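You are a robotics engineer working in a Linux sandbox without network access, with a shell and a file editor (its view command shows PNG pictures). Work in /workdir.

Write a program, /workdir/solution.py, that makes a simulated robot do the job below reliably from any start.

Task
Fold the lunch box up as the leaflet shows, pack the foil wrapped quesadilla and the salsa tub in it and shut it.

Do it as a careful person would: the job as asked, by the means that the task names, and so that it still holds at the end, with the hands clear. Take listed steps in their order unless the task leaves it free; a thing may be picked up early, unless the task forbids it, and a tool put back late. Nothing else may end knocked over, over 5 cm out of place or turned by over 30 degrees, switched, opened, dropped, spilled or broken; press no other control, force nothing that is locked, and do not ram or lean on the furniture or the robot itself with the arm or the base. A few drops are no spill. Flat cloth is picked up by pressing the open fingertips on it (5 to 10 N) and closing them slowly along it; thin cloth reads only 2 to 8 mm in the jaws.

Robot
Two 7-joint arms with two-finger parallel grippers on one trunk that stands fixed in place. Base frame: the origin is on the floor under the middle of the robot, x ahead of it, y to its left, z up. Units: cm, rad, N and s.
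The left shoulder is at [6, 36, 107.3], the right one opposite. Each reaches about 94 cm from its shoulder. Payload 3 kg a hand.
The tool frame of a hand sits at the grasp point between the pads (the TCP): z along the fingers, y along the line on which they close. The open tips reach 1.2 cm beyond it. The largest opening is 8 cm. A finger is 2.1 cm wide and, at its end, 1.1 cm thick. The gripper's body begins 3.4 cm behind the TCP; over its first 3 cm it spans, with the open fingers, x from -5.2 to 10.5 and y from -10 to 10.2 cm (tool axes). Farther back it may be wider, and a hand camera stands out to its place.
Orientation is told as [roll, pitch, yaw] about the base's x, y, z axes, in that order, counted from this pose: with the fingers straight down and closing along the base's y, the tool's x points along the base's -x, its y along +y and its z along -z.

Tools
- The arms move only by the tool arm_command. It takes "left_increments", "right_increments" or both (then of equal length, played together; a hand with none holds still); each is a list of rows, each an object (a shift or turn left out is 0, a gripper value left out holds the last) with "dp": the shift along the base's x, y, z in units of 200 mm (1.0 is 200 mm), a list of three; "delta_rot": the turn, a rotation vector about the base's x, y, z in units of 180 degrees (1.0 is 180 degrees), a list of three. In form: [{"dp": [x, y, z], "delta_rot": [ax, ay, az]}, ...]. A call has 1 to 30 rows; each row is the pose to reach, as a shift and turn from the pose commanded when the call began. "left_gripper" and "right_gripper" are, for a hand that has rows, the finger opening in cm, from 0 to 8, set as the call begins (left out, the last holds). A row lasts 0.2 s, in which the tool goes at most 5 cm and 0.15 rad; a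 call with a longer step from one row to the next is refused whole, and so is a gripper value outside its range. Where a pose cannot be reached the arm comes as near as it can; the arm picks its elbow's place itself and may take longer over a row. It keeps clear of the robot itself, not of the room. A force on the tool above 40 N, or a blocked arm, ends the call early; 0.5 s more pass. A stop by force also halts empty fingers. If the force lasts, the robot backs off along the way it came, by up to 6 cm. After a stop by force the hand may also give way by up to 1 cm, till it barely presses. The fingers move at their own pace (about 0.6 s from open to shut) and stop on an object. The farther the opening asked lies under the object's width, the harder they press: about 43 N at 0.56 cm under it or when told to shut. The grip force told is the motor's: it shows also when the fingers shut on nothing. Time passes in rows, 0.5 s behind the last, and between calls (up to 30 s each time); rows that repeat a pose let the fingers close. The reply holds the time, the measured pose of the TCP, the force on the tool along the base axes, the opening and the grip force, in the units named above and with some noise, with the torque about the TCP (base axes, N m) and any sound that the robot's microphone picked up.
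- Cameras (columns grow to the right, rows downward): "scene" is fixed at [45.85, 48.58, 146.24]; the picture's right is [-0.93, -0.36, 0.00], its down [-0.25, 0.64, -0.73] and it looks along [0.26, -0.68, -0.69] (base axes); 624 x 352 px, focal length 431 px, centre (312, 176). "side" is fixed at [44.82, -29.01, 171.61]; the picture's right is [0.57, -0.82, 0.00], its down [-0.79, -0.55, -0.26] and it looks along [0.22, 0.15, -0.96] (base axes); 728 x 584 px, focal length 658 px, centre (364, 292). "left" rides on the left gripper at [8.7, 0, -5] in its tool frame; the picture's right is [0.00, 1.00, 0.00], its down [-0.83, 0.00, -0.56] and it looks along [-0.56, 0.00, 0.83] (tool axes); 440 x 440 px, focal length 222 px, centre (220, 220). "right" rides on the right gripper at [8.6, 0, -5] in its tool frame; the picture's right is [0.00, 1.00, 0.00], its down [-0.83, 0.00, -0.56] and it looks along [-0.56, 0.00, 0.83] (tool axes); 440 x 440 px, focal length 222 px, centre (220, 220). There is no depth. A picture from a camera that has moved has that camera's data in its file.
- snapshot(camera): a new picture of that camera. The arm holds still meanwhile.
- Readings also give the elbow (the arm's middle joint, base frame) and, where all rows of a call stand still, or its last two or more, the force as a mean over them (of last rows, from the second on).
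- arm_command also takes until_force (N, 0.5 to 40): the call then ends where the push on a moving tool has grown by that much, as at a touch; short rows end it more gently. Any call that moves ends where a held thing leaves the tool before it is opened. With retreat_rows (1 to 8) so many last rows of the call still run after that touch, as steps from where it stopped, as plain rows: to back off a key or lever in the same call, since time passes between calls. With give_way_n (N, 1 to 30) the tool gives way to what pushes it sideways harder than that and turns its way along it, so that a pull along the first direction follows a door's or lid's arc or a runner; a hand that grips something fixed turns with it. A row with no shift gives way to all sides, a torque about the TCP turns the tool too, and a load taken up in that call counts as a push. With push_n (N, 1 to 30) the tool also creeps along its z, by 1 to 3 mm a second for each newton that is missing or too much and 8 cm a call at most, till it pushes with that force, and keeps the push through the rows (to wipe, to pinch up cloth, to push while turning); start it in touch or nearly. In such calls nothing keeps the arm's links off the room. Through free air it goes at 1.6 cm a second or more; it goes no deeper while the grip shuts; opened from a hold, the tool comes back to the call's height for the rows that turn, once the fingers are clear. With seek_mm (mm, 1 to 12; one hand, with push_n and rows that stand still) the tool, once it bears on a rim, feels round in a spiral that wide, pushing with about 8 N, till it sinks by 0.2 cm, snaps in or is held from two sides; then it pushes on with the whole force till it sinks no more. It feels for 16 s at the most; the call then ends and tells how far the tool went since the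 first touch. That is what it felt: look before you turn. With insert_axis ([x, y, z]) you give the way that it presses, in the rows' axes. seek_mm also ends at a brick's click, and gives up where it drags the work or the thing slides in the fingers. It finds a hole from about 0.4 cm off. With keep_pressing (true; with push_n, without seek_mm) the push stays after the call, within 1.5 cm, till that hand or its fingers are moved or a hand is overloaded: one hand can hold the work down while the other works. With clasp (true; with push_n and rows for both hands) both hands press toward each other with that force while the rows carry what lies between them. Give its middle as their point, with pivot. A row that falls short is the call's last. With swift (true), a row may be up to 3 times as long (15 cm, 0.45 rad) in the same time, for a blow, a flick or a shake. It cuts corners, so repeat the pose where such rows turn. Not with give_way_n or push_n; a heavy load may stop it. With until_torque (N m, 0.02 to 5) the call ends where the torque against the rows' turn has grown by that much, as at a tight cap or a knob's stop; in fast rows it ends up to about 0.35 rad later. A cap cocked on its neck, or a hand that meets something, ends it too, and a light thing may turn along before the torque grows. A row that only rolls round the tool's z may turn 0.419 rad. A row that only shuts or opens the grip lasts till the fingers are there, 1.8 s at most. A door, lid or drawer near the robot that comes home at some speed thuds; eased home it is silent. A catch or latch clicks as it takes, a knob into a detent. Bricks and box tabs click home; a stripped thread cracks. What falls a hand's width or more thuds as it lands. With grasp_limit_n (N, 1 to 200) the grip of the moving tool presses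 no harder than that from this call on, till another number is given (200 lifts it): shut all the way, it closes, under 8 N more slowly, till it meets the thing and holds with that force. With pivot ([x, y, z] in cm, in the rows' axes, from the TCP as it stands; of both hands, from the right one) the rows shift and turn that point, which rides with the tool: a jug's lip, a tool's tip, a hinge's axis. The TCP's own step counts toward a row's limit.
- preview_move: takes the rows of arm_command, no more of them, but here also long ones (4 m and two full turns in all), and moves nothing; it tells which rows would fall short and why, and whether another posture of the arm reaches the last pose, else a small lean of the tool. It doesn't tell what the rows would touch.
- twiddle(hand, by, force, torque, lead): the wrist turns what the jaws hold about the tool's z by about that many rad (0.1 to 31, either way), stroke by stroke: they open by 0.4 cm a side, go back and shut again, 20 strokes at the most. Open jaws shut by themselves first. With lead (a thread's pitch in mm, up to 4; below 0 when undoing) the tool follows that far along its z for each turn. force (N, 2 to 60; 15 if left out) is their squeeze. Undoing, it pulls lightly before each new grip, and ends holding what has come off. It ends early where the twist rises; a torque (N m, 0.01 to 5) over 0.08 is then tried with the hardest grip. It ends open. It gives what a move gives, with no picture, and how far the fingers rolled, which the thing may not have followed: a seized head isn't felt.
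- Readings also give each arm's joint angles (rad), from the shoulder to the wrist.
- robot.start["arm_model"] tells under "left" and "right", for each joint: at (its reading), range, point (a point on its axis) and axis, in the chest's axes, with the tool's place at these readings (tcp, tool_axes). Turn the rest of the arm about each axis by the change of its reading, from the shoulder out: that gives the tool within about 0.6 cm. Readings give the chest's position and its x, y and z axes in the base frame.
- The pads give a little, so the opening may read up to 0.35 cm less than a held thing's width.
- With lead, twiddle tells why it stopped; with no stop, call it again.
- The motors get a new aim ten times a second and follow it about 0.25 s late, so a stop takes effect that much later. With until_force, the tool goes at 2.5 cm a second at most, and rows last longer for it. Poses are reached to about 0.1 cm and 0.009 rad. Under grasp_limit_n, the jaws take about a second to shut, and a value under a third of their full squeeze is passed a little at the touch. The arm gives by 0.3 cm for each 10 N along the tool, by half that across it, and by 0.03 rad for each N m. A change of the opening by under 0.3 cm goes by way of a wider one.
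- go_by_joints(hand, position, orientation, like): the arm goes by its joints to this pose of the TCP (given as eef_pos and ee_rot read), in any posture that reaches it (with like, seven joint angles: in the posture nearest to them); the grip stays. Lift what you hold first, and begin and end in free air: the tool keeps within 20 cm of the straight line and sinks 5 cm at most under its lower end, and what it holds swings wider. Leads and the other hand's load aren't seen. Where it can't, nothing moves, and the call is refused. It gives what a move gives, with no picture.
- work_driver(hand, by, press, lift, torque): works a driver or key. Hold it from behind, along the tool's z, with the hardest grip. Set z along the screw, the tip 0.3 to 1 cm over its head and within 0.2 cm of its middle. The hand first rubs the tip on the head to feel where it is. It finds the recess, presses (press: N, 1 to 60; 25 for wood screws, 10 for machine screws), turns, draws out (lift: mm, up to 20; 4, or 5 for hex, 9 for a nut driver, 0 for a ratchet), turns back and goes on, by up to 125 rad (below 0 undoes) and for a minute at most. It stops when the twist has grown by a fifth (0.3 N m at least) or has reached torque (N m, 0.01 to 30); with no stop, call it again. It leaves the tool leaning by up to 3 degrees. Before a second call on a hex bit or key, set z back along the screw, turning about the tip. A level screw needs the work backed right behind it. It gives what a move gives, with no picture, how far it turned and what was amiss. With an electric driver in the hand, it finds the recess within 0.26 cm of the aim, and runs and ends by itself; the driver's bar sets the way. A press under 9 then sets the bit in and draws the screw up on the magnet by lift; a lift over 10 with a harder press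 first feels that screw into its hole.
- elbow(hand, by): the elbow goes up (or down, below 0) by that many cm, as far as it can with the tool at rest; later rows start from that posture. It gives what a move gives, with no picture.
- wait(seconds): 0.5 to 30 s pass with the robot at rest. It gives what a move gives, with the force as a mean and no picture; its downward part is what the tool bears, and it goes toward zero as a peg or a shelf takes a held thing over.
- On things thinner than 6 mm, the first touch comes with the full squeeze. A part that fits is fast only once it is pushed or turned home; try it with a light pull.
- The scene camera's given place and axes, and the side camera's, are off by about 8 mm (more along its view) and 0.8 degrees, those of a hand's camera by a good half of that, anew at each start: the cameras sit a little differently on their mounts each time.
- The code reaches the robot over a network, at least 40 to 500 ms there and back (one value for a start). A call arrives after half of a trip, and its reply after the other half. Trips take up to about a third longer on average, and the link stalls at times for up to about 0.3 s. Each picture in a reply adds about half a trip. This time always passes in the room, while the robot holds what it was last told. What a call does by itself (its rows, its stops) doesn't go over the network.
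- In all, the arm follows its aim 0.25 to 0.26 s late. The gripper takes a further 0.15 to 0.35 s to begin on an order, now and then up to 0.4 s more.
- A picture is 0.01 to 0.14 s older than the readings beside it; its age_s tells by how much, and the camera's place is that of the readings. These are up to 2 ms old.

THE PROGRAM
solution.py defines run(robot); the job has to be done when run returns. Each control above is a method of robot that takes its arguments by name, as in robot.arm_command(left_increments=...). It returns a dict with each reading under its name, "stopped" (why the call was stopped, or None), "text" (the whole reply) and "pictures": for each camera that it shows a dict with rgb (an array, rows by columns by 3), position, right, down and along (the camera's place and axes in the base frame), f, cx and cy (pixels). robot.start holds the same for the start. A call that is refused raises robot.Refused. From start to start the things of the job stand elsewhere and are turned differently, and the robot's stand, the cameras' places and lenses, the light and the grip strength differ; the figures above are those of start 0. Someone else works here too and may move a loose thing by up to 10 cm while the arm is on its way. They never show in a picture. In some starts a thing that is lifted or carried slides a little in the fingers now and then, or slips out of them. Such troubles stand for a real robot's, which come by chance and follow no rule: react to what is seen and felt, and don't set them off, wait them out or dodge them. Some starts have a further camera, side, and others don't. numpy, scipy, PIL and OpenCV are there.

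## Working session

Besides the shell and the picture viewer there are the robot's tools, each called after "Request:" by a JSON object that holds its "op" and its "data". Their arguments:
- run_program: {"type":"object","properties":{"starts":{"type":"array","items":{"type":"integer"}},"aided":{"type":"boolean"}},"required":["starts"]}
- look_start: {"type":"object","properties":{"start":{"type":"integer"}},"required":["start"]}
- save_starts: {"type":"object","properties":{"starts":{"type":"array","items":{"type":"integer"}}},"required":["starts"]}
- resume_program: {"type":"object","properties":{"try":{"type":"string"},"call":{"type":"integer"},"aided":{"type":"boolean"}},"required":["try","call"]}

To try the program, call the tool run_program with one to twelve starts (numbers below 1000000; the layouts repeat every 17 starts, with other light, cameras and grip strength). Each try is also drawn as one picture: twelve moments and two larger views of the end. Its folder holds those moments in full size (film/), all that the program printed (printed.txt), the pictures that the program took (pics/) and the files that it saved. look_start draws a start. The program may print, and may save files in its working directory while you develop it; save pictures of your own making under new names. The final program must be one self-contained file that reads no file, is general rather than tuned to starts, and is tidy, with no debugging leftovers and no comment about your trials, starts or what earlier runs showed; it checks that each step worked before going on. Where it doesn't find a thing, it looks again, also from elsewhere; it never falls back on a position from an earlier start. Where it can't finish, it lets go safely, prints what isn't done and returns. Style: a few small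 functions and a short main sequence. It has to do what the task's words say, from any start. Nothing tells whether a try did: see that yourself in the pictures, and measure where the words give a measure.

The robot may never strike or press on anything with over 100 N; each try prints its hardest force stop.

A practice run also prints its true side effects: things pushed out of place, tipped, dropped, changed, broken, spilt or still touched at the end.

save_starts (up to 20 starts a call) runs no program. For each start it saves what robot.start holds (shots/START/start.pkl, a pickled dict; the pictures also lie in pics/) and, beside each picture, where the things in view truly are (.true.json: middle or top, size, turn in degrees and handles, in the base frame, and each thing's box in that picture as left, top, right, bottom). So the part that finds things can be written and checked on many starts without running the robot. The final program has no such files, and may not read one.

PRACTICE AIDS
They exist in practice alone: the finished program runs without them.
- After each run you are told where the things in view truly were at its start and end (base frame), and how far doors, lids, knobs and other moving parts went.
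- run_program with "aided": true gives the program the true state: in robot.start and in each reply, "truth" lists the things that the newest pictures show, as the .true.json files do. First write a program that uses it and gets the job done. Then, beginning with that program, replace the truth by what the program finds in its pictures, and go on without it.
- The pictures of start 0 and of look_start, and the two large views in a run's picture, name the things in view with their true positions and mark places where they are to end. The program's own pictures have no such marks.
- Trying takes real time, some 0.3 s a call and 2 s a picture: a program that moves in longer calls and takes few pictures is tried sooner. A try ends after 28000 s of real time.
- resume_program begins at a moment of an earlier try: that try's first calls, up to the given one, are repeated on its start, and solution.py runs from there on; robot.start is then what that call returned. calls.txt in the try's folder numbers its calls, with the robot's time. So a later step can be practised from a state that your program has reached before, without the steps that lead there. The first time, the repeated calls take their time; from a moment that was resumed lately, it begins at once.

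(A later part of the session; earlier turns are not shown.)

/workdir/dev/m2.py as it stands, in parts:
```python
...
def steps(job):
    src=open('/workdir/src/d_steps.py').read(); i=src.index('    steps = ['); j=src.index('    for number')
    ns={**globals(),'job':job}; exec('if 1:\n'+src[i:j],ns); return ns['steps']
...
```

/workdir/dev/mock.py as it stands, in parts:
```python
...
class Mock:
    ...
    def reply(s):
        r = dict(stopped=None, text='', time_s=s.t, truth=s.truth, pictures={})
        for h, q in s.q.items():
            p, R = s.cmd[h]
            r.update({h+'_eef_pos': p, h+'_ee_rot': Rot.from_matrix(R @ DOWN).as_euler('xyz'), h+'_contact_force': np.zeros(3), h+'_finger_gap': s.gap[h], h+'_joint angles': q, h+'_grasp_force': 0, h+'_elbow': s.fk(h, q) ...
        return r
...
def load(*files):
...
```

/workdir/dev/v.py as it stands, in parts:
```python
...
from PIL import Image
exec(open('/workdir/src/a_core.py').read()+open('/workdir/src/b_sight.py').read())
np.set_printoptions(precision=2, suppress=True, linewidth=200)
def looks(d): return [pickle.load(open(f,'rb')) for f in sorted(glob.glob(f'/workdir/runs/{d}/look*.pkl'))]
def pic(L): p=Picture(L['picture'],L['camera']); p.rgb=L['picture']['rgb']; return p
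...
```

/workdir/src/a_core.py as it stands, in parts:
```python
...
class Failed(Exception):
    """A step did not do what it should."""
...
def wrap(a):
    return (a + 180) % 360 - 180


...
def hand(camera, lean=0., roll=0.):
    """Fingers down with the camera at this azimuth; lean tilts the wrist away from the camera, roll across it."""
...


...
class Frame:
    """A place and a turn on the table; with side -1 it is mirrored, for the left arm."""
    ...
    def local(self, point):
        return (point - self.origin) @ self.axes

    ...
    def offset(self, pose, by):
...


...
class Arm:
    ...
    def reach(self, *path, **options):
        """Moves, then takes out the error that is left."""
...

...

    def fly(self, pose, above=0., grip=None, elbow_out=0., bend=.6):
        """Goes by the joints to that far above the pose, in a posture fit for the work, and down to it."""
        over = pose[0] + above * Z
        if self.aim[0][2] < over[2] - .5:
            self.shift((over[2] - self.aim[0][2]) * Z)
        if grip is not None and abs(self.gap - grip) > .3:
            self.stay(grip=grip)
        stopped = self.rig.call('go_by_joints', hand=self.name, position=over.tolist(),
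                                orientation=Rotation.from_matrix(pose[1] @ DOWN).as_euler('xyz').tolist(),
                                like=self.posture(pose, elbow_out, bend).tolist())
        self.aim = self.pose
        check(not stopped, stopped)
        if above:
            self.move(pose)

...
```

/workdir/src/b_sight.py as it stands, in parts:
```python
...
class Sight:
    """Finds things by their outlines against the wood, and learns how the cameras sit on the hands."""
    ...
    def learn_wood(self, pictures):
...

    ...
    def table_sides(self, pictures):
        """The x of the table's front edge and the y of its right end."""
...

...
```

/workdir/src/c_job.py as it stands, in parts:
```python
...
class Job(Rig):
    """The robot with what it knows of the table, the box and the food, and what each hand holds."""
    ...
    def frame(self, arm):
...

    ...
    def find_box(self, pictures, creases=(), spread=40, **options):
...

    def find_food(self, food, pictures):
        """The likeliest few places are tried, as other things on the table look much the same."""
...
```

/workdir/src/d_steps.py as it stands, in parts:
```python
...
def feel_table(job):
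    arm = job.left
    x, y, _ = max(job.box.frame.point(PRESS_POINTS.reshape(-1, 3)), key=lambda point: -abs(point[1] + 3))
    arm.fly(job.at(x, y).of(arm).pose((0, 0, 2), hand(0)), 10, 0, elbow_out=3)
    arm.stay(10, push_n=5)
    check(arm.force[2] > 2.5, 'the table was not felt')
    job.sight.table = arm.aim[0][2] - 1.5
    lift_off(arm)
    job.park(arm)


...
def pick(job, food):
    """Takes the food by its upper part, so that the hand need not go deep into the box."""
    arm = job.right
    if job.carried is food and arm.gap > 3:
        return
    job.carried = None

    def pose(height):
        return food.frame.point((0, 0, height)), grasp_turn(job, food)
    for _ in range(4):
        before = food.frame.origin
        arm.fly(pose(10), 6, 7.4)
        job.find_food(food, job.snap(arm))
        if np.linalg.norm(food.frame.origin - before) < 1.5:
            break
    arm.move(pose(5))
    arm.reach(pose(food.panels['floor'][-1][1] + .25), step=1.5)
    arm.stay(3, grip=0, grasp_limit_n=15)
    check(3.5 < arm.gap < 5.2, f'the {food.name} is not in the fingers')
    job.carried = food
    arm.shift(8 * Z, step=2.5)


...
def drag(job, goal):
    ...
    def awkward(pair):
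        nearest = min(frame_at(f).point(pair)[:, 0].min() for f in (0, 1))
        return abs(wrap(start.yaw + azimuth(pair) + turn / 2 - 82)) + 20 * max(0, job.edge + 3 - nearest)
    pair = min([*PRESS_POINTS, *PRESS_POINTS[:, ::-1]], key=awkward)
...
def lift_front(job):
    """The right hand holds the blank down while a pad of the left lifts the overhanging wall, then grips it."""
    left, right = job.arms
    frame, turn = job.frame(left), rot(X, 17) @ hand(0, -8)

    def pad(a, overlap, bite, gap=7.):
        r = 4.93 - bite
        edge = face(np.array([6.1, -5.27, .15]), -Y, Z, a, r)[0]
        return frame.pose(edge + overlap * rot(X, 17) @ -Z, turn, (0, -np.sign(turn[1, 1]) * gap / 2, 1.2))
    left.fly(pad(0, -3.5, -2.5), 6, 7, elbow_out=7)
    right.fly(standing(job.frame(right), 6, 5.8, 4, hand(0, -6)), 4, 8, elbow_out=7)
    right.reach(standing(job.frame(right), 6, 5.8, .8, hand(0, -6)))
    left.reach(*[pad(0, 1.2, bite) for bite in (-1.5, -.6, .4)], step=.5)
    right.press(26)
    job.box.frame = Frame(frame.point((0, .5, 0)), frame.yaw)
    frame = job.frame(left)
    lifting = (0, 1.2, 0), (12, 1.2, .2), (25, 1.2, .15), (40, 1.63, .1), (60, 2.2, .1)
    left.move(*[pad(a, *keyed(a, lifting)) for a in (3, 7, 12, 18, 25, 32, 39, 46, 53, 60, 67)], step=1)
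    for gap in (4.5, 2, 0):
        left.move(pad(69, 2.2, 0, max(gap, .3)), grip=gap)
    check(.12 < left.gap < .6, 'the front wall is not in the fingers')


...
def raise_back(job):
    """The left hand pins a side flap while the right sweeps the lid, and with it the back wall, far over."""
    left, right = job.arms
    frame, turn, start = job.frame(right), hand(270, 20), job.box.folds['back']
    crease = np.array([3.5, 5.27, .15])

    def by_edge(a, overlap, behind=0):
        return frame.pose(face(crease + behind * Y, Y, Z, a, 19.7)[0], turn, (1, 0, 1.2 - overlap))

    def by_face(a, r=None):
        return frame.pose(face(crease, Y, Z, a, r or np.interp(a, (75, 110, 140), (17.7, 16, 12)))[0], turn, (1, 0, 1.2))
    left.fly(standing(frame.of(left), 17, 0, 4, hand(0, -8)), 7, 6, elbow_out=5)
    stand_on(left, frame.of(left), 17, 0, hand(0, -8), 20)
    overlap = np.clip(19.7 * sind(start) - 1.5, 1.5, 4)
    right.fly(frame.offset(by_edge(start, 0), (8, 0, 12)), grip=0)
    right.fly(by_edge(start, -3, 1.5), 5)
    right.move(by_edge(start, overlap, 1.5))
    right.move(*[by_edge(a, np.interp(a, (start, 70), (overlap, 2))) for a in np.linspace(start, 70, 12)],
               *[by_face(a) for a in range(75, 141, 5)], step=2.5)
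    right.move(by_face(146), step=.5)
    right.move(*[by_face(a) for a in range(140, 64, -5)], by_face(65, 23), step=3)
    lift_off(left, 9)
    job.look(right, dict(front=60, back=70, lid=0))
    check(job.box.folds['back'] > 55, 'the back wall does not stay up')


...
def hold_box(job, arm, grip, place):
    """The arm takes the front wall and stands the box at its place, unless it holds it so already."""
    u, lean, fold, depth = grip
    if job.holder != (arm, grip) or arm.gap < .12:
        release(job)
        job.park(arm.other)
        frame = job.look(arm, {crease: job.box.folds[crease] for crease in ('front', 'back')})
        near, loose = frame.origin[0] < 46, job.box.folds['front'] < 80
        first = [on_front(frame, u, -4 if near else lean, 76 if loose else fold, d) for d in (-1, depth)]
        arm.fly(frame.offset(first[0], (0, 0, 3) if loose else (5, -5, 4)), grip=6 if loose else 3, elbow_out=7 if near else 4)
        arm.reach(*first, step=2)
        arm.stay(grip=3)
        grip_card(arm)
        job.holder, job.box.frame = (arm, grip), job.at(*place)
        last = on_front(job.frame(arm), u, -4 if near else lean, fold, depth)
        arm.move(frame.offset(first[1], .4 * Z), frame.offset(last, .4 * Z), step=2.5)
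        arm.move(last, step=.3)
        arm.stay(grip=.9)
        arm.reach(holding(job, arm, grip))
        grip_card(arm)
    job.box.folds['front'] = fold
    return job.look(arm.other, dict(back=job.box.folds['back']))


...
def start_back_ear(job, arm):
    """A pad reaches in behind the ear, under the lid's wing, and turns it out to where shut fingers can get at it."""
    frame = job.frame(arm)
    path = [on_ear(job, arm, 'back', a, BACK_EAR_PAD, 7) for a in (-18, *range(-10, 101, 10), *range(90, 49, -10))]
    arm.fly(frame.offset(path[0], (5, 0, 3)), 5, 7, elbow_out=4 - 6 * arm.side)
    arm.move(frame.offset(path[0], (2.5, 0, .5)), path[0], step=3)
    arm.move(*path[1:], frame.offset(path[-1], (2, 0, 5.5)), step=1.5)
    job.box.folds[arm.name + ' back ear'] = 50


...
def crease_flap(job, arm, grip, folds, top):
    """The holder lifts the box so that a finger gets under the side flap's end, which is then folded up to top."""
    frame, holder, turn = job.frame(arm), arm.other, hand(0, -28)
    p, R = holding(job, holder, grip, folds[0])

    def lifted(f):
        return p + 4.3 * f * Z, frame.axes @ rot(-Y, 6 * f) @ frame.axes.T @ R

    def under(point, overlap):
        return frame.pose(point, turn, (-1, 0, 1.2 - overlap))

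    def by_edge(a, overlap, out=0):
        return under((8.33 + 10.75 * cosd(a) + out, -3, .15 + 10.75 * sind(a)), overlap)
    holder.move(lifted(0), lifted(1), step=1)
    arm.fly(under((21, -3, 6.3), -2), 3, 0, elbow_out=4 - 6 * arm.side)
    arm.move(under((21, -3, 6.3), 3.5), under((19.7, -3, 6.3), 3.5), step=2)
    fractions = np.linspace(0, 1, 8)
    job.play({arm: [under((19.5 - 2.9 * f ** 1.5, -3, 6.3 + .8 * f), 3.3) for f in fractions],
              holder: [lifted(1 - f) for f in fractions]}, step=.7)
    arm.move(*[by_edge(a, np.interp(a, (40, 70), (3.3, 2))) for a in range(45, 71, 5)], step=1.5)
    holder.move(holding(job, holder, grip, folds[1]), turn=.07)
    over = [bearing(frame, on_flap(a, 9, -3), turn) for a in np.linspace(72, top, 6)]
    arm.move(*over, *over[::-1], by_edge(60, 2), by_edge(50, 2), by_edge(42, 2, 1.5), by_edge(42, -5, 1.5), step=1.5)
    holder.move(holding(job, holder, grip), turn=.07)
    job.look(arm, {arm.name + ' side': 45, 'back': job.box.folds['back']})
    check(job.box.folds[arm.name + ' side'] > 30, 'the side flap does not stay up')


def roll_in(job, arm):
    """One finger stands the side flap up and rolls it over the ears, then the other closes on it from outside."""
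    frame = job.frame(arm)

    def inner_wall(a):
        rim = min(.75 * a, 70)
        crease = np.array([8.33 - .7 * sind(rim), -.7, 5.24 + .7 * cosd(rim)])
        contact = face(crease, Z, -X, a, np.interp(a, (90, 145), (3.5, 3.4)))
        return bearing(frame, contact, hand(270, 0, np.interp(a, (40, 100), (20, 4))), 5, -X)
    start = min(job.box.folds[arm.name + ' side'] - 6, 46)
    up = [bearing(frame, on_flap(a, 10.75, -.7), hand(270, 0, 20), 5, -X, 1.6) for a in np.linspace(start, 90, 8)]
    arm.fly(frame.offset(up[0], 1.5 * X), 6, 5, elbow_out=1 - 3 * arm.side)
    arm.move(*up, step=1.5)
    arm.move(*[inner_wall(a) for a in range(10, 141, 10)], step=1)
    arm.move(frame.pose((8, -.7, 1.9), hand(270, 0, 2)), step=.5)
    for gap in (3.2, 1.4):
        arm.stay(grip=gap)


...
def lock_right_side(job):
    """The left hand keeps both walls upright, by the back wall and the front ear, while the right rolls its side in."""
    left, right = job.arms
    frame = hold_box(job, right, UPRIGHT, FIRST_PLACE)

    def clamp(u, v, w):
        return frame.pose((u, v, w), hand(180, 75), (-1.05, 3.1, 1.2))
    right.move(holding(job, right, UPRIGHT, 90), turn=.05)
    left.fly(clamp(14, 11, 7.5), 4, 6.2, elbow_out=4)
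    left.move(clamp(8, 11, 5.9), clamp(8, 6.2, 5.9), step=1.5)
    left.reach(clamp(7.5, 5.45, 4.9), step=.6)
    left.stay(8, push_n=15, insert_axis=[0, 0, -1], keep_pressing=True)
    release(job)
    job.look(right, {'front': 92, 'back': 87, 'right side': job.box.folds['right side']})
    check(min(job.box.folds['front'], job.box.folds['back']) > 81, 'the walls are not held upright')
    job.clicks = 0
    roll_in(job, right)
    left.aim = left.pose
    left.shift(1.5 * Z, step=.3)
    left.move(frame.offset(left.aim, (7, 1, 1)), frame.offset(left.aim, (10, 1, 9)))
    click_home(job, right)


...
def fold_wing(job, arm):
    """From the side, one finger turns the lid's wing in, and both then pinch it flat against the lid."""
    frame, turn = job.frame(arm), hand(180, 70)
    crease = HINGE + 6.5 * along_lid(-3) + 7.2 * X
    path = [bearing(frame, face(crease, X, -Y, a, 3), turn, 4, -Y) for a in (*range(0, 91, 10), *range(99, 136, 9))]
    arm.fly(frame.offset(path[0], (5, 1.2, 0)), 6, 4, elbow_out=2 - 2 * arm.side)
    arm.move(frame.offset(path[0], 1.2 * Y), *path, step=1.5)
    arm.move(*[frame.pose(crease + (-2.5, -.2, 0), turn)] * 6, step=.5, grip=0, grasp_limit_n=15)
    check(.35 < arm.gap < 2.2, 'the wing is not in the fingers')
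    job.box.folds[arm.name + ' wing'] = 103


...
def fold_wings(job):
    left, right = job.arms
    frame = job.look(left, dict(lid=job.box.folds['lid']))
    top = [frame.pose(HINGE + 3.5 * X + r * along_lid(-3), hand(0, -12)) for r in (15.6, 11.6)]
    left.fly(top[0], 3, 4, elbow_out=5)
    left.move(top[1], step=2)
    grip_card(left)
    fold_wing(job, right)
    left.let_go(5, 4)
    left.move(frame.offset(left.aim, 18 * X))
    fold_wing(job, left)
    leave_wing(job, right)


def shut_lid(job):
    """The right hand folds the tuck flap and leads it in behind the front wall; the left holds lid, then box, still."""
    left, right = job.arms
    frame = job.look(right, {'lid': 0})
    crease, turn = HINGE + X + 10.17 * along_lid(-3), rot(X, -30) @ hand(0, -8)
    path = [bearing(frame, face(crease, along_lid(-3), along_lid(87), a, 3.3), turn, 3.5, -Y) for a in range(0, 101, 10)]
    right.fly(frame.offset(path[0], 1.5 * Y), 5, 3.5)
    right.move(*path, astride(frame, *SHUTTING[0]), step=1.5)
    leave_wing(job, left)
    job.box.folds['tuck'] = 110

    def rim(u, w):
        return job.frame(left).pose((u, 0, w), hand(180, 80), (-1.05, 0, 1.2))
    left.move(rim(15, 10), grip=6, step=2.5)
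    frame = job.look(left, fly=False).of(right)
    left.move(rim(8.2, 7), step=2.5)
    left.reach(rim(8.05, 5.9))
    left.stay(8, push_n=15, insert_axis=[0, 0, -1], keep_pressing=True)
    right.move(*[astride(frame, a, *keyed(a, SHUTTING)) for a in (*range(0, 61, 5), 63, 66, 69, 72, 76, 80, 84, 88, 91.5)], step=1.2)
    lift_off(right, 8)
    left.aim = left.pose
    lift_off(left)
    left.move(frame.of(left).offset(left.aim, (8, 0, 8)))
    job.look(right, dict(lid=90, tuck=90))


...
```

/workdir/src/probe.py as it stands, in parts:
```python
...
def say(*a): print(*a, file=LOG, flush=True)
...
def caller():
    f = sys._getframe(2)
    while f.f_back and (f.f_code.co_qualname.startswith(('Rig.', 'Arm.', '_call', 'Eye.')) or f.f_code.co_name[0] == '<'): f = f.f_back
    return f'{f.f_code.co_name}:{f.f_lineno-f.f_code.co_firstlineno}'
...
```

```bash
cd /workdir && python3 - <<'E'
import re
s=open('src/a_core.py').read()
s=s.replace('''    def fly(self, pose, above=0., grip=None, elbow_out=0., bend=.6):
        """Goes by the joints to that far above the pose, in a posture fit for the work, and down to it."""
        over = pose[0] + above * Z
''','''    def fly(self, pose, via=0 * Z, grip=None, elbow_out=0., bend=.6):
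        """Goes by the joints to a place off the pose, in a posture fit for the work there, and straight on to it."""
        over = pose[0] + via
''').replace("        if above:\n","        if via.any():\n")
open('src/a_core.py','w').write(s)
s=open('src/d_steps.py').read()
s=s.replace("hand(0)), 10, 0, elbow_out=3)","hand(0)), 10 * Z, 0, elbow_out=3)").replace("arm.fly(pose(10), 6, 7.4)","arm.fly(pose(10), 6 * Z, 7.4)")
s=s.replace("left.fly(pad(0, -3.5, -2.5), 6, 7,","left.fly(pad(0, -3.5, -2.5), 6 * Z, 7,").replace("hand(0, -6)), 4, 8,","hand(0, -6)), 4 * Z, 8,")
s=s.replace("hand(0, -8)), 7, 6,","hand(0, -8)), 7 * Z, 6,").replace("right.fly(by_edge(start, -3, 1.5), 5)","right.fly(by_edge(start, -3, 1.5), 5 * Z)")
s=s.replace("""        arm.fly(frame.offset(first[0], (0, 0, 3) if loose else (5, -5, 4)), grip=6 if loose else 3, elbow_out=7 if near else 4)
        arm.reach(*first, step=2)
""","""        arm.fly(first[0], 3 * Z if loose else frame.axes @ (5, -5, 4), 6 if loose else 3, elbow_out=7 if near else 4)
        arm.reach(first[1], step=2)
""")
s=s.replace("(5, 0, 3)), 5, 7,","(5, 0, 3)), 5 * Z, 7,").replace("6.3), -2), 3, 0,","6.3), -2), 3 * Z, 0,").replace("1.5 * X), 6, 5,","1.5 * X), 6 * Z, 5,")
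s=s.replace("7.5), 4, 6.2,","7.5), 4 * Z, 6.2,").replace("(5, 1.2, 0)), 6, 4,","(5, 1.2, 0)), 6 * Z, 4,").replace("top[0], 3, 4,","top[0], 3 * Z, 4,").replace("1.5 * Y), 5, 3.5)","1.5 * Y), 5 * Z, 3.5)")
open('src/d_steps.py','w').write(s)
E
grep -n "fly(" src/*.py | cut -c1-170; V=1 python3 dev/m2.py 9,10,13 3 3 | grep "drag:\(20\|22\|23\|26\)\|^    [0-9]" | cut -c1-200 | sed 's/<[a-z_]*:[0-9]*//'; python3 dev/m2.py 14 9 9 | cut -c1-150
```

```text
src/a_core.py:204:    def fly(self, pose, via=0 * Z, grip=None, elbow_out=0., bend=.6):
src/c_job.py:34:            arm.fly(pose(arm, 270), grip=None if self.carried else 8)
src/c_job.py:60:        arm.fly(self.at(52, -10).of(arm).pose((23, 0, 23), hand(0)))
src/c_job.py:64:        arm.fly(self.at(np.clip(x + 2, 44, 56), y).of(arm).pose((15, 0, 23), hand(0)), elbow_out=1 - arm.side)
src/d_steps.py:53:    arm.fly(job.at(x, y).of(arm).pose((0, 0, 2), hand(0)), 10 * Z, 0, elbow_out=3)
src/d_steps.py:96:        arm.fly(pose(10), 6 * Z, 7.4)
src/d_steps.py:164:        arm.fly(pose, grip=0, elbow_out=4 - arm.side)
src/d_steps.py:199:    left.fly(pad(0, -3.5, -2.5), 6 * Z, 7, elbow_out=7)
src/d_steps.py:200:    right.fly(standing(job.frame(right), 6, 5.8, 4, hand(0, -6)), 4 * Z, 8, elbow_out=7)
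src/d_steps.py:249:    left.fly(standing(frame.of(left), 17, 0, 4, hand(0, -8)), 7 * Z, 6, elbow_out=5)
src/d_steps.py:252:    right.fly(frame.offset(by_edge(start, 0), (8, 0, 12)), grip=0)
src/d_steps.py:253:    right.fly(by_edge(start, -3, 1.5), 5 * Z)
src/d_steps.py:290:        arm.fly(first[0], 3 * Z if loose else frame.axes @ (5, -5, 4), 6 if loose else 3, elbow_out=7 if near else 4)
src/d_steps.py:326:    arm.fly(frame.offset(path[0], (5, 0, 3)), 5 * Z, 7, elbow_out=4 - 6 * arm.side)
src/d_steps.py:337:    arm.fly(frame.offset(first, (3, 0, 6)), grip=0, **posture)
src/d_steps.py:363:    arm.fly(under((21, -3, 6.3), -2), 3 * Z, 0, elbow_out=4 - 6 * arm.side)
src/d_steps.py:388:    arm.fly(frame.offset(up[0], 1.5 * X), 6 * Z, 5, elbow_out=1 - 3 * arm.side)
src/d_steps.py:446:    left.fly(clamp(14, 11, 7.5), 4 * Z, 6.2, elbow_out=4)
src/d_steps.py:511:    arm.fly(frame.offset(path[0], (5, 1.2, 0)), 6 * Z, 4, elbow_out=2 - 2 * arm.side)
src/d_steps.py:538:    left.fly(top[0], 3 * Z, 4, elbow_out=5)
src/d_steps.py:554:    right.fly(frame.offset(path[0], 1.5 * Y), 5 * Z, 3.5)
src/x1.py:4:    for arm in rig.arms: arm.fly(view(arm, 270))
src/x1.py:14:            L.fly(P(0, 4), 8, 8); L.move(P(0, .7), step=2); L.stay(6, push_n=newtons); w = L.aim[0][2]-75.2
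       drag:22 go l [47.  -1.7 83.2] q[ 0.4  0.4  0.4  2.2 -0.3  0.6 -0.9] 8.2 -46.4
       drag:22 ar r [ 48.2 -19.6  98.2] q[ 0.4 -0.2 -0.   2.5 -0.   0.8 -1.2] 8.2 -46.4
       drag:22 go r [ 41.3 -23.   83.2] q[-0.6  0.1  0.9  2.8 -0.3  0.3 -0.8] 8.5 -47.1
       drag:23 ar l [47.  -1.7 75.9] q[ 0.4  0.6  0.3  2.1 -0.4  0.4 -0.8] r [ 41.3 -23.   75.9] q[-0.2  0.4  0.4  2.7 -0.9  0.2 -0.3] 12.0 -49.5
       drag:26 ar l [43.4 -5.9 75.9] q[ 0.7  0.6  0.1  2.1 -0.2  0.4  0. ] r [ 56.1 -23.9  75.9] q[-0.5  0.7  0.6  2.2 -0.9  0.5 -1.3] 9.5 -55.0
       drag:22 go l [54.  -1.1 83.2] q[ 0.3  0.6  0.3  2.  -0.3  0.6 -1. ] 11.2 -47.2
       drag:22 go r [ 48.  -24.9  83.2] q[-0.2  0.2  0.4  2.6 -0.2  0.4 -0.9] 12.5 -47.3
       drag:23 ar l [54.  -1.1 75.9] q[ 0.4  0.7  0.3  2.  -0.4  0.5 -0.9] r [ 48.  -24.9  75.9] q[-0.1  0.4  0.2  2.5 -0.5  0.2 -0.7] 14.5 -47.7
       drag:26 ar l [43.9  0.7 75.9] q[ 0.6  0.5  0.1  2.3 -0.2  0.3 -0.1] r [ 58.3 -19.2  75.9] q[-0.2  0.7  0.4  2.1 -0.6  0.5 -1.5] 10.3 -49.0
       drag:22 go l [54.5 -3.1 83.2] q[ 0.4  0.6  0.3  1.9 -0.3  0.7 -1.1] 11.4 -48.0
       drag:22 go r [ 45.8 -21.8  83.2] q[-0.2  0.2  0.5  2.6 -0.2  0.4 -0.6] 10.6 -47.1
       drag:23 ar l [54.5 -3.1 75.9] q[ 0.4  0.7  0.3  1.9 -0.4  0.6 -1.1] r [ 45.8 -21.8  75.9] q[-0.   0.4  0.2  2.6 -0.5  0.2 -0.4] 10.6 -46.6
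       drag:26 ar l [49.4 -0.4 75.9] q[ 0.5  0.6  0.2  2.1 -0.2  0.4 -0.6] r [ 51.6 -20.9  75.9] q[-0.2  0.5  0.4  2.4 -0.6  0.3 -0.9] 10.6 -48.3
       drag:22 go l [50.5 -0.7 83.2] q[ 0.3  0.5  0.4  2.1 -0.3  0.6 -0.7] 12.6 -48.2
       drag:22 go r [ 50.5 -21.3  83.2] q[-0.   0.3  0.3  2.5 -0.2  0.4 -1.1] 10.6 -47.4
       drag:23 ar l [50.5 -0.7 75.9] q[ 0.4  0.7  0.3  2.1 -0.4  0.5 -0.6] r [ 50.5 -21.3  75.9] q[ 0.1  0.5  0.2  2.4 -0.4  0.3 -1. ] 10.6 -45.7
       drag:26 ar l [43.2  1.8 75.9] q[ 0.4  0.5  0.3  2.3 -0.4  0.3 -0.5] r [ 43.2 -18.8  75.9] q[ 0.2  0.4  0.2  2.6 -0.4  0.1 -0.8] 10.6 -44.9
    9 view:2 lim=0.08 r 4; ymin=-54.7;
    9 drag:26 ymin=-55.0;
    9 drag:29 ymin=-55.1;
       drag:22 go l [52.8 -4.5 83.2] q[ 0.4  0.6  0.3  1.9 -0.3  0.7 -0.2] 13.8 -48.2
       drag:22 ar r [ 55.8 -37.2  98.2] q[-0.  -0.   0.   2.4  0.   0.8 -1.6] 17.5 -48.2
       drag:22 go r [ 63.6 -26.5  83.2] q[-0.1  0.5  0.2  2.1 -0.2  0.6 -1.7] 7.0 -48.1
       drag:23 ar l [52.8 -4.5 75.9] q[ 0.4  0.7  0.3  1.9 -0.4  0.5 -0.2] r [ 63.6 -26.5  75.9] q[-0.   0.7  0.2  2.  -0.2  0.5 -1.7] 7.1 -47.3
       drag:26 ar l [60.6  1.2 75.9] q[ 0.2  0.8  0.4  1.8 -0.5  0.7 -1.1] r [ 50.7 -21.3  75.9] q[ 0.3  0.5  0.   2.4 -0.   0.2 -0.8] 8.0 -46.7
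       drag:22 go l [48.6 -0.7 83.2] q[ 0.3  0.5  0.4  2.2 -0.3  0.6 -0. ] 14.6 -47.4
       drag:22 go r [ 61.  -17.1  83.2] q[ 0.1  0.5  0.2  2.1 -0.2  0.6 -1.8] 3.4 -46.7
       drag:23 ar l [48.6 -0.7 75.9] q[ 0.4  0.6  0.3  2.1 -0.4  0.4  0.1] r [ 61.  -17.1  75.9] q[ 0.1  0.6  0.2  2.1 -0.2  0.5 -1.7] 3.5 -43.3
       drag:26 ar l [57.1 -1.4 75.9] q[ 0.2  0.8  0.4  1.8 -0.5  0.6 -0.8] r [ 53.8 -21.7  75.9] q[ 0.3  0.5  0.   2.4 -0.   0.3 -1.1] 4.2 -42.6
       drag:22 go l [55.5 -0.7 83.2] q[ 0.3  0.6  0.3  2.  -0.3  0.7 -0.7] 16.1 -47.2
       drag:22 go r [ 55.5 -21.3  83.2] q[ 0.   0.3  0.3  2.3 -0.2  0.5 -1.1] 10.6 -46.6
       drag:23 ar l [55.5 -0.7 75.9] q[ 0.4  0.7  0.3  1.9 -0.4  0.5 -0.7] r [ 55.5 -21.3  75.9] q[ 0.1  0.5  0.2  2.3 -0.3  0.3 -1.1] 10.6 -45.4
       drag:26 ar l [48.2  1.8 75.9] q[ 0.4  0.6  0.3  2.2 -0.4  0.4 -0.6] r [ 48.2 -18.8  75.9] q[ 0.2  0.4  0.2  2.5 -0.3  0.2 -1. ] 10.6 -44.6
    10 drag:22 arms=3.4 l7 fork;
    10 drag:23 arms=3.5 l7 fork;
    10 drag:24 arms=3.7 l7 fork;
       drag:22 go l [55.8 -3.9 83.2] q[ 0.4  0.6  0.3  1.9 -0.3  0.7 -0.1] 14.2 -47.8
       drag:22 ar r [ 56.  -35.   98.2] q[ 0.  -0.  -0.   2.3  0.   0.8 -1.6] 17.3 -47.8
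       drag:22 go r [ 67.5 -22.5  83.2] q[ 0.   0.6  0.2  1.9 -0.2  0.7 -1.8] 4.2 -47.6
       drag:23 ar l [55.8 -3.9 75.9] q[ 0.4  0.8  0.3  1.8 -0.3  0.6 -0.1] r [ 67.5 -22.5  75.9] q[ 0.1  0.7  0.2  1.9 -0.2  0.6 -1.8] 4.2 -45.5
       drag:26 ar l [59.9  4.7 75.9] q[ 0.1  0.8  0.4  1.9 -0.5  0.6 -1. ] r [ 53.1 -16.3  75.9] q[ 0.4  0.5  0.   2.3 -0.   0.3 -0.9] 4.9 -44.9
       drag:22 go l [53.9  2.6 83.2] q[ 0.3  0.5  0.3  2.1 -0.3  0.6 -0.2] 15.5 -47.0
       drag:22 go r [ 66.6 -18.4  83.2] q[ 0.1  0.6  0.2  1.9 -0.2  0.7 -1.7] 7.3 -46.5
       drag:23 ar l [53.9  2.6 75.9] q[ 0.3  0.7  0.3  2.  -0.4  0.5 -0.2] r [ 66.6 -18.4  75.9] q[ 0.1  0.7  0.2  1.9 -0.2  0.6 -1.7] 7.3 -43.7
       drag:26 ar l [65.4  0.1 75.9] q[ 0.2  1.   0.4  1.5 -0.5  0.8 -1.1] r [ 57.5 -23.1  75.9] q[ 0.3  0.5 -0.   2.2  0.   0.3 -1. ] 8.0 -43.3
       drag:22 go l [52.7 -1.  83.2] q[ 0.3  0.5  0.3  2.  -0.3  0.6  0. ] 14.0 -46.8
       drag:22 go r [ 66.5 -16.3  83.2] q[ 0.1  0.6  0.2  1.9 -0.2  0.7 -1.9] 2.2 -46.2
       drag:23 ar l [52.7 -1.  75.9] q[ 0.4  0.7  0.3  2.  -0.4  0.5  0.1] r [ 66.5 -16.3  75.9] q[ 0.2  0.8  0.2  1.8 -0.2  0.6 -1.9] 2.2 -42.8
       drag:26 ar l [61.9 -1.3 75.9] q[ 0.2  0.9  0.4  1.7 -0.5  0.7 -0.8] r [ 59.  -21.7  75.9] q[ 0.3  0.6 -0.   2.2  0.   0.4 -1.2] 2.9 -42.3
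       drag:22 go l [60.1 -0.6 83.2] q[ 0.3  0.7  0.3  1.8 -0.3  0.7 -0.8] 15.6 -46.4
       drag:22 go r [ 60.9 -21.2  83.2] q[ 0.   0.5  0.2  2.1 -0.2  0.6 -1.2] 9.8 -46.0
       drag:23 ar l [60.1 -0.6 75.9] q[ 0.3  0.8  0.3  1.8 -0.3  0.6 -0.7] r [ 60.9 -21.2  75.9] q[ 0.1  0.6  0.2  2.1 -0.2  0.4 -1.2] 9.9 -45.1
       drag:26 ar l [53.3  1.8 75.9] q[ 0.3  0.7  0.3  2.  -0.4  0.5 -0.7] r [ 53.2 -18.8  75.9] q[ 0.2  0.5  0.1  2.3 -0.2  0.3 -1. ] 10.3 -44.5
    13 drag:22 arms=2.2 l7 fork;
    13 drag:23 arms=2.2 l7 fork;
    13 drag:24 arms=2.4 l7 fork;
    13 drag:26 arms=2.9 l7 fork;
14 9 crease_left_flap 45 calls 74 s
    14 hold_box:15<crease_left_flap:2 r cam/FW=-0.4; r cam/ROW=-0.4; r cam/RWT=-0.0; r cam/RIW=-0.0; r cam/RFE=-0.3;
    14 start_back_ear:5<crease_left_flap:4 l bbox/LLW=0.0;
    14 fold_ear:5<crease_left_flap:5 lJ f+/LLW=1.2; lJ f-/LLW=0.8;
    14 fold_ear:7<crease_left_flap:5 l bbox/LLW=-0.2; l bbox/LID=-0.1;
    14 crease_flap:22<crease_left_flap:7 l body/LLW=0.1;
right end -53 total 274 407
```

```bash
cd /workdir && sed -i 's/turn \/ 2 - 82))/turn \/ 2 - 72))/; s/arm.fly(pose, grip=0, elbow_out=4 - arm.side)/arm.fly(pose, grip=0, elbow_out=3 - 2 * arm.side)/' src/d_steps.py && (python3 dev/m2.py 0,1,2,3,4,5,6,7,8 3 3 > /tmp/r0.txt 2>&1 &); python3 dev/m2.py 9,10,11,12,13,15,16,14 3 3 > /tmp/r9.txt 2>&1; sleep 3; cat /tmp/r0.txt /tmp/r9.txt | cut -c1-200 | grep -v "right end"
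```

```text
0 3 raise_front 66 calls 100 s
1 3 raise_front 66 calls 100 s
2 3 raise_front 66 calls 99 s
3 3 raise_front 66 calls 100 s
4 3 raise_front 54 calls 80 s
5 3 raise_front 54 calls 78 s
6 3 raise_front 54 calls 80 s
7 3 raise_front 54 calls 81 s
    7 lift_front:10<raise_front:4 arms=3.4 fork fork;
8 3 raise_front 66 calls 100 s
9 3 raise_front 90 calls 136 s
    9 view:2<bring_to_edge:4 lim=0.08 r 4; ymin=-55.4;
    9 drag:22<bring_to_edge:10 arms=3.3 l7 hand;
    9 drag:23<bring_to_edge:10 speed=-0.5;
    9 drag:26<bring_to_edge:10 ymin=-56.0;
    9 drag:29<bring_to_edge:10 ymin=-56.0;
10 3 raise_front 78 calls 118 s
11 3 raise_front 66 calls 99 s
12 3 raise_front 66 calls 99 s
13 3 raise_front 89 calls 137 s
15 3 raise_front 90 calls 136 s
16 3 raise_front 66 calls 99 s
    16 lift_front:10<raise_front:4 arms=3.5 fork fork;
14 3 raise_front 54 calls 83 s
    14 view:2<bring_to_edge:4 lim=0.05 r 4;
    14 lift_front:10<raise_front:4 arms=3.4 fork fork;
```

```bash
cd /workdir && python3 - <<'E'
s=open('src/d_steps.py').read()
s=s.replace("""        arm.fly(pose, grip=0, elbow_out=3 - 2 * arm.side)
""","""        arm.fly(pose, grip=0, elbow_out=4 if arm is job.left or pose[0][0] > job.left.aim[0][0] else -2)
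""")
open('src/d_steps.py','w').write(s)
s=open('src/probe.py').read()
s=s.replace("('Rig.', 'Arm.', '_call', 'Eye.')","('Rig.', 'Arm.', '_', 'Job.snap', 'Job.look', 'Job.view', 'Job.park', 'Job.find', 'grip_card', 'lift_off', 'stand_on')")
s+='''
OVERRIDE = True; RETRY = False
NAMES={'front':'front wall','back':'back wall','lid':'lid','tuck':'tuck flap',**{f'{s} {a}':f'{s} {b}' for s in('left','right') for a,b in (('side','outer wall'),('rim','wall top'),('inner','inner wall'),('front ear','front ear'),('back ear','back ear'),('wing','lid wing'))}}
def truefold(c): return TRUTH.get('lunch box '+NAMES[c], {}).get('now', 0.)
_fit0 = Sight.fit
def _fit(self, thing, pictures, creases=(), **k):
    prior = dict(frame=(*thing.frame.origin, thing.frame.yaw), folds=dict(thing.folds), creases=list(creases), error=dict(self.error), wood=dict(self.wood), table=self.table, thing=thing.name, options=k)
    pickle.dump(prior, open(f'fit{COUNT[0]:03d}_{thing.name[:4]}.pkl', 'wb'))
    q = _fit0(self, thing, pictures, creases, **k); n = {'quesadilla': 'foil wrapped quesadilla'}.get(thing.name, thing.name); t = TRUTH.get(n)
    o = f'   FIT {caller()} {thing.name} q={q:.2f}'
    if t:
        B = Frame([*t['centre'][:2], 74.], t['yaw']); o += f" err {B.local(thing.frame.origin)} {wrap(thing.frame.yaw-B.yaw):.1f}{'' if n in FRESH else '?'} prior {B.local(np.array(prior['frame'][:3]))[:2]}"
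        o += ''.join(f' {c} {thing.folds[c]:.0f}/{truefold(c):.0f}' for c in creases)
        if OVERRIDE and n == 'lunch box' and len(pictures) == 1:
            thing.frame = Frame([*t['centre'][:2], self.table], t['yaw']); thing.folds.update({c: truefold(c) for c in creases}); q = .9
    else: o += f' at {thing.frame.origin} {wrap(thing.frame.yaw):.0f} ' + ''.join(f' {c} {thing.folds[c]:.0f}' for c in creases)
    say(o); return q
Sight.fit = _fit
_Failed0 = Failed.__init__
def _Failed(self, *a): _Failed0(self, *a); say('   FAILED', caller(), str(a[0])[:200])
Failed.__init__ = _Failed
_attempt0 = attempt
def attempt(job, step, *a):
    say('==', step.__name__, 't', job.reply['time_s'])
    if RETRY: return _attempt0(job, step, *a)
    try: step(job, *a)
    except Failed as e: return e
'''
open('src/probe.py','w').write(s)
E
python3 dev/m2.py 9,13,15 3 3 | cut -c1-200; cat > mkd.sh <<'E'
#!/bin/bash
cd /workdir; ./mk2.sh src/a_core.py src/b_sight.py src/c_job.py src/d_steps.py src/probe.py "$@"
E
chmod +x mkd.sh; ./mkd.sh; cat > /tmp/t.py <<'E'
import sys; sys.argv=['x']; exec(open('/workdir/dev/v.py').read()+open('/workdir/src/c_job.py').read())
for d in ('084_start13','084_start10'):
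    Ls=looks(d); P=[pic(L) for L in Ls]; T=Ls[-1]['truth']
    class R: start=pickle.load(open('/workdir/shots/13/start.pkl','rb'))
    job=Job(R); job.pictures=P; job.sight.learn_wood(P); t=time.time(); job.find_box(P,spread=180,calibrate=True); job.find_box(P,spread=8,calibrate=True); print(job.box.frame.origin,job.box.frame.yaw,job.sight.table_sides(P))
    for f in job.food: job.find_food(f,P); print(f.frame.origin,f.frame.yaw)
    print(time.time()-t)
E
python3 /tmp/t.py
```

```text
9 3 raise_front 90 calls 136 s
    9 view:2<bring_to_edge:4 lim=0.08 r 4; ymin=-52.9;
    9 drag:22<bring_to_edge:10 arms=3.5 l7 hand;
    9 drag:23<bring_to_edge:10 speed=-0.53;
right end -53 total 126 180
13 3 raise_front 89 calls 137 s
right end -53 total 112 168
15 3 raise_front 90 calls 136 s
right end -63 total 125 180
[ 65.97 -19.96  74.  ] 31.908090246523436 (np.float64(40.200000000000024), np.float64(-62.59999999999975))
[ 52.03 -44.61  74.  ] 320.8504674794557
[ 60.7 -43.3  74. ] 0.660259913960693
5.297633647918701
[ 53.91 -22.23  74.  ] -13.19107115020271 (np.float64(35.00000000000002), np.float64(-52.59999999999961))
[ 49.01 -43.94  74.  ] 340.9554141086119
[ 39.04 -34.05  74.  ] -0.10121633021885616
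5.321391344070435
```

Request:
{"op": "run_program", "data": {"starts": [14,0,9], "aided": true}}

```text
start 14: the program ran to its end; ended at 45 s after 26 calls; force stops 0; side effects: none; picture: runs/085_start14/film.png
truly, at the start (base frame, cm): lunch box middle [46.8, -7.0, 74.1], turned -74.0 degrees; foil wrapped quesadilla middle [40.9, -37.6, 74.8], turned -6.0 degrees; lunch box inside top [47.2, -6.9, 74.3], turned -74.0 degrees; salsa tub middle [51.3, -33.1, 75.0], turned -116.0 degrees; lunch box left wall top middle [43.0, 6.3, 74.1], turned to 0.0 degrees (shut 90.0, open 0.0); lunch box left outer wall middle [43.8, 3.5, 74.1], turned to -0.0 degrees (shut 90.0, open 0.0); lunch box left inner wall middle [42.2, 9.0, 74.1], turned to 0.0 degrees (shut 90.0, open 0.0); lunch box left front ear middle [36.6, 0.8, 74.1], turned to -0.0 degrees (shut 90.0, open 0.0); lunch box right inner wall middle [51.4, -22.9, 74.1], turned to 0.0 degrees (shut 90.0, open 0.0); lunch box left back ear middle [51.3, 5.0, 74.1], turned to 0.0 degrees (shut 90.0, open 0.0); lunch box right wall top middle [50.7, -20.2, 74.1], turned to 0.0 degrees (shut 90.0, open 0.0); lunch box right front ear middle [42.3, -19.0, 74.1], turned to -0.0 degrees (shut 90.0, open 0.0); lunch box front wall middle [39.4, -9.1, 74.1], turned to 0.0 degrees (shut 90.0, open 0.0); green lid middle [41.8, 21.2, 75.2], turned 90.0 degrees; lunch box right outer wall middle [49.9, -17.4, 74.1], turned to -0.0 degrees (shut 90.0, open 0.0); lunch box back wall middle [54.3, -4.8, 74.1], turned to -0.0 degrees (shut 90.0, open 0.0)
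truly, at the end (base frame, cm): lunch box middle [46.9, -7.0, 74.2], turned -74.0 degrees; foil wrapped quesadilla middle [40.9, -37.6, 74.8], turned -6.0 degrees; lunch box inside top [47.2, -6.9, 74.3], turned -74.0 degrees; salsa tub middle [51.3, -33.1, 75.0], turned -116.0 degrees; lunch box right inner wall middle [51.5, -23.0, 74.2], turned to -0.0 degrees (shut 90.0, open 0.0); lunch box right front ear middle [42.3, -19.0, 74.2], turned to -0.0 degrees (shut 90.0, open 0.0); lunch box right wall top middle [50.7, -20.2, 74.2], turned to -0.0 degrees (shut 90.0, open 0.0); lunch box right outer wall middle [49.9, -17.5, 74.2], turned to -0.0 degrees (shut 90.0, open 0.0); red lid middle [50.6, 21.2, 75.2], turned 90.0 degrees; lunch box left back ear middle [51.4, 5.0, 74.2], turned to 0.0 degrees (shut 90.0, open 0.0); lunch box left lid wing middle [59.3, 6.0, 74.2], turned to 0.0 degrees (shut 90.0, open 0.0); lunch box left inner wall middle [42.2, 9.0, 74.2], turned to -0.0 degrees (shut 90.0, open 0.0); lunch box left wall top middle [43.0, 6.3, 74.2], turned to -0.0 degrees (shut 90.0, open 0.0); green lid middle [41.8, 21.2, 75.2], turned 90.0 degrees; lunch box left outer wall middle [43.8, 3.5, 74.2], turned to 0.0 degrees (shut 90.0, open 0.0); sour cream cup middle [50.6, 29.8, 75.7], turned 90.0 degrees
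truly, parts that move: lunch box left wall top turns from 90 (shut) to 0 (open) degrees: 0 at the start, 0 to 0 on the way, -0 at the end; lunch box left outer wall turns from 90 (shut) to 0 (open) degrees: -0 at the start, -0 to -0 on the way, 0 at the end; lunch box left inner wall turns from 90 (shut) to 0 (open) degrees: 0 at the start, 0 to 0 on the way, -0 at the end; lunch box left front ear turns from 90 (shut) to 0 (open) degrees: -0 at the start, -0 to -0 on the way, -0 at the end; lunch box right inner wall turns from 90 (shut) to 0 (open) degrees: 0 at the start, 0 to 0 on the way, -0 at the end; lunch box left back ear turns from 90 (shut) to 0 (open) degrees: 0 at the start, 0 to 0 on the way, 0 at the end; lunch box right wall top turns from 90 (shut) to 0 (open) degrees: 0 at the start, 0 to 0 on the way, -0 at the end; lunch box right front ear turns from 90 (shut) to 0 (open) degrees: -0 at the start, -0 to -0 on the way, -0 at the end
Stopped: the quesadilla is not in sight. Not done: set aside, set aside, raise front, raise back, fold right ears, crease right flap, fold left ears, lock right side, crease left flap, lock left side, place box, pack, pack, fold wings, shut lid

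start 0: the program ran to its end; ended at 64 s after 42 calls; force stops 0; side effects: none; picture: runs/085_start0/film.png
truly, at the start (base frame, cm): lunch box middle [60.2, -11.8, 74.1], turned -30.0 degrees; foil wrapped quesadilla middle [49.3, -31.8, 74.8], turned 155.0 degrees; lunch box inside top [60.4, -11.5, 74.3], turned -30.0 degrees; salsa tub middle [67.8, -35.3, 75.0], turned -77.0 degrees; lunch box left back ear middle [55.1, 0.0, 74.1], turned to 0.0 degrees (shut 90.0, open 0.0); lunch box left inner wall middle [45.8, -3.5, 74.1], turned to 0.0 degrees (shut 90.0, open 0.0); lunch box left wall top middle [48.2, -4.9, 74.1], turned to 0.0 degrees (shut 90.0, open 0.0); lunch box left outer wall middle [50.7, -6.4, 74.1], turned to -0.0 degrees (shut 90.0, open 0.0); lunch box left lid wing middle [60.2, 6.2, 74.1], turned to 0.0 degrees (shut 90.0, open 0.0); lunch box left front ear middle [47.4, -13.3, 74.1], turned to -0.0 degrees (shut 90.0, open 0.0); lunch box back wall middle [64.1, -5.1, 74.1], turned to -0.0 degrees (shut 90.0, open 0.0); lunch box lid middle [67.9, 1.5, 74.1], turned to -0.0 degrees (shut 90.0, open 0.0); white lid middle [48.0, 26.2, 75.2], turned 90.0 degrees; green lid middle [56.8, 26.2, 75.2], turned 90.0 degrees; lunch box tuck flap middle [71.6, 7.8, 74.1], turned to -0.0 degrees (shut 90.0, open 0.0); lunch box front wall middle [56.3, -18.5, 74.1], turned to 0.0 degrees (shut 90.0, open 0.0)
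truly, at the end (base frame, cm): lunch box middle [60.2, -11.8, 74.2], turned -30.0 degrees; foil wrapped quesadilla middle [49.9, -40.6, 74.8], turned 179.0 degrees; lunch box inside top [60.4, -11.5, 74.3], turned -30.0 degrees; salsa tub middle [67.8, -35.3, 75.0], turned -77.0 degrees; lunch box right front ear middle [65.2, -23.6, 74.2], turned to -0.0 degrees (shut 90.0, open 0.0); lunch box right inner wall middle [74.5, -20.2, 74.2], turned to -0.0 degrees (shut 90.0, open 0.0); lunch box right wall top middle [72.1, -18.7, 74.2], turned to -0.0 degrees (shut 90.0, open 0.0); lunch box right outer wall middle [69.6, -17.3, 74.2], turned to -0.0 degrees (shut 90.0, open 0.0); lunch box front wall middle [56.3, -18.5, 74.2], turned to 0.0 degrees (shut 90.0, open 0.0); lunch box left lid wing middle [60.2, 6.2, 74.2], turned to 0.0 degrees (shut 90.0, open 0.0); lunch box right back ear middle [72.9, -10.4, 74.2], turned to 0.0 degrees (shut 90.0, open 0.0); green lid middle [56.8, 26.2, 75.2], turned 90.0 degrees; lunch box left back ear middle [55.1, 0.0, 74.2], turned to -0.0 degrees (shut 90.0, open 0.0); lunch box left inner wall middle [45.8, -3.5, 74.2], turned to -0.0 degrees (shut 90.0, open 0.0); red lid middle [65.6, 26.2, 75.2], turned 90.0 degrees; lunch box left wall top middle [48.2, -4.9, 74.2], turned to -0.0 degrees (shut 90.0, open 0.0)
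truly, parts that move: lunch box left back ear turns from 90 (shut) to 0 (open) degrees: 0 at the start, 0 to 0 on the way, -0 at the end; lunch box left inner wall turns from 90 (shut) to 0 (open) degrees: 0 at the start, 0 to 0 on the way, -0 at the end; lunch box left wall top turns from 90 (shut) to 0 (open) degrees: 0 at the start, 0 to 0 on the way, -0 at the end; lunch box left outer wall turns from 90 (shut) to 0 (open) degrees: -0 at the start, -0 to -0 on the way, 0 at the end; lunch box left lid wing turns from 90 (shut) to 0 (open) degrees: 0 at the start, 0 to 0 on the way, 0 at the end; lunch box left front ear turns from 90 (shut) to 0 (open) degrees: -0 at the start, -0 to -0 on the way, 0 at the end; lunch box back wall turns from 90 (shut) to 0 (open) degrees: -0 at the start, -0 to -0 on the way, -0 at the end; lunch box lid turns from 90 (shut) to 0 (open) degrees: -0 at the start, -0 to -0 on the way, 0 at the end
Stopped: the salsa tub is not in sight. Not done: set aside, raise front, raise back, fold right ears, crease right flap, fold left ears, lock right side, crease left flap, lock left side, place box, pack, pack, fold wings, shut lid

start 9: the program ran to its end; ended at 45 s after 26 calls; force stops 0; side effects: none; picture: runs/085_start9/film.png
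truly, at the start (base frame, cm): lunch box middle [46.2, -4.6, 74.1], turned 165.0 degrees; foil wrapped quesadilla middle [49.2, -40.2, 74.8], turned -174.0 degrees; lunch box inside top [46.1, -5.0, 74.3], turned 165.0 degrees; salsa tub middle [39.8, -37.4, 75.0], turned 174.0 degrees; lunch box tuck flap middle [40.2, -26.5, 74.1], turned to -0.0 degrees (shut 90.0, open 0.0); lunch box lid middle [42.1, -19.5, 74.1], turned to -0.0 degrees (shut 90.0, open 0.0); lunch box left lid wing middle [50.8, -22.0, 74.1], turned to 0.0 degrees (shut 90.0, open 0.0); lunch box left front ear middle [58.2, 0.0, 74.1], turned to -0.0 degrees (shut 90.0, open 0.0); lunch box leaflet middle [82.4, -6.4, 87.3], turned -85.0 degrees; lunch box right lid wing middle [33.4, -17.2, 74.1], turned to 0.0 degrees (shut 90.0, open 0.0); lunch box left wall top middle [59.5, -8.3, 74.1], turned to 0.0 degrees (shut 90.0, open 0.0); lunch box left outer wall middle [56.7, -7.5, 74.1], turned to -0.0 degrees (shut 90.0, open 0.0); lunch box left inner wall middle [62.2, -9.0, 74.1], turned to 0.0 degrees (shut 90.0, open 0.0); lunch box front wall middle [48.3, 2.9, 74.1], turned to 0.0 degrees (shut 90.0, open 0.0); lunch box back wall middle [44.1, -12.1, 74.1], turned to -0.0 degrees (shut 90.0, open 0.0); lunch box left back ear middle [54.1, -14.7, 74.1], turned to 0.0 degrees (shut 90.0, open 0.0)
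truly, at the end (base frame, cm): lunch box middle [46.2, -4.6, 74.2], turned 165.0 degrees; foil wrapped quesadilla middle [49.2, -40.2, 74.8], turned -174.0 degrees; lunch box inside top [46.1, -5.0, 74.3], turned 165.0 degrees; salsa tub middle [39.8, -37.4, 75.0], turned 174.0 degrees; lunch box tuck flap middle [40.2, -26.5, 74.1], turned to -0.0 degrees (shut 90.0, open 0.0); lunch box lid middle [42.1, -19.5, 74.1], turned to -0.0 degrees (shut 90.0, open 0.0); lunch box left lid wing middle [50.8, -22.0, 74.1], turned to -0.0 degrees (shut 90.0, open 0.0); lunch box right lid wing middle [33.4, -17.2, 74.1], turned to -0.0 degrees (shut 90.0, open 0.0); lunch box front wall middle [48.3, 2.9, 74.2], turned to 0.0 degrees (shut 90.0, open 0.0); red lid middle [55.6, 26.2, 75.2], turned 90.0 degrees; green lid middle [46.8, 26.2, 75.2], turned 90.0 degrees; lunch box back wall middle [44.1, -12.1, 74.2], turned to -0.0 degrees (shut 90.0, open 0.0); lunch box left front ear middle [58.2, 0.1, 74.2], turned to 0.0 degrees (shut 90.0, open 0.0); lunch box left back ear middle [54.1, -14.7, 74.2], turned to 0.0 degrees (shut 90.0, open 0.0); lunch box right front ear middle [38.4, 5.5, 74.2], turned to 0.0 degrees (shut 90.0, open 0.0); lunch box right back ear middle [34.3, -9.2, 74.2], turned to 0.0 degrees (shut 90.0, open 0.0)
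truly, parts that move: lunch box tuck flap turns from 90 (shut) to 0 (open) degrees: -0 at the start, -0 to -0 on the way, -0 at the end; lunch box lid turns from 90 (shut) to 0 (open) degrees: -0 at the start, -0 to -0 on the way, -0 at the end; lunch box left lid wing turns from 90 (shut) to 0 (open) degrees: 0 at the start, 0 to 0 on the way, -0 at the end; lunch box left front ear turns from 90 (shut) to 0 (open) degrees: -0 at the start, -0 to -0 on the way, 0 at the end; lunch box right lid wing turns from 90 (shut) to 0 (open) degrees: 0 at the start, 0 to 0 on the way, -0 at the end; lunch box left wall top turns from 90 (shut) to 0 (open) degrees: 0 at the start, 0 to 0 on the way, -0 at the end; lunch box left outer wall turns from 90 (shut) to 0 (open) degrees: -0 at the start, -0 to -0 on the way, 0 at the end; lunch box left inner wall turns from 90 (shut) to 0 (open) degrees: 0 at the start, 0 to 0 on the way, -0 at the end
Stopped: the salsa tub is not in sight. Not done: set aside, raise front, raise back, fold right ears, crease right flap, fold left ears, lock right side, crease left flap, lock left side, place box, pack, pack, fold wings, shut lid
```

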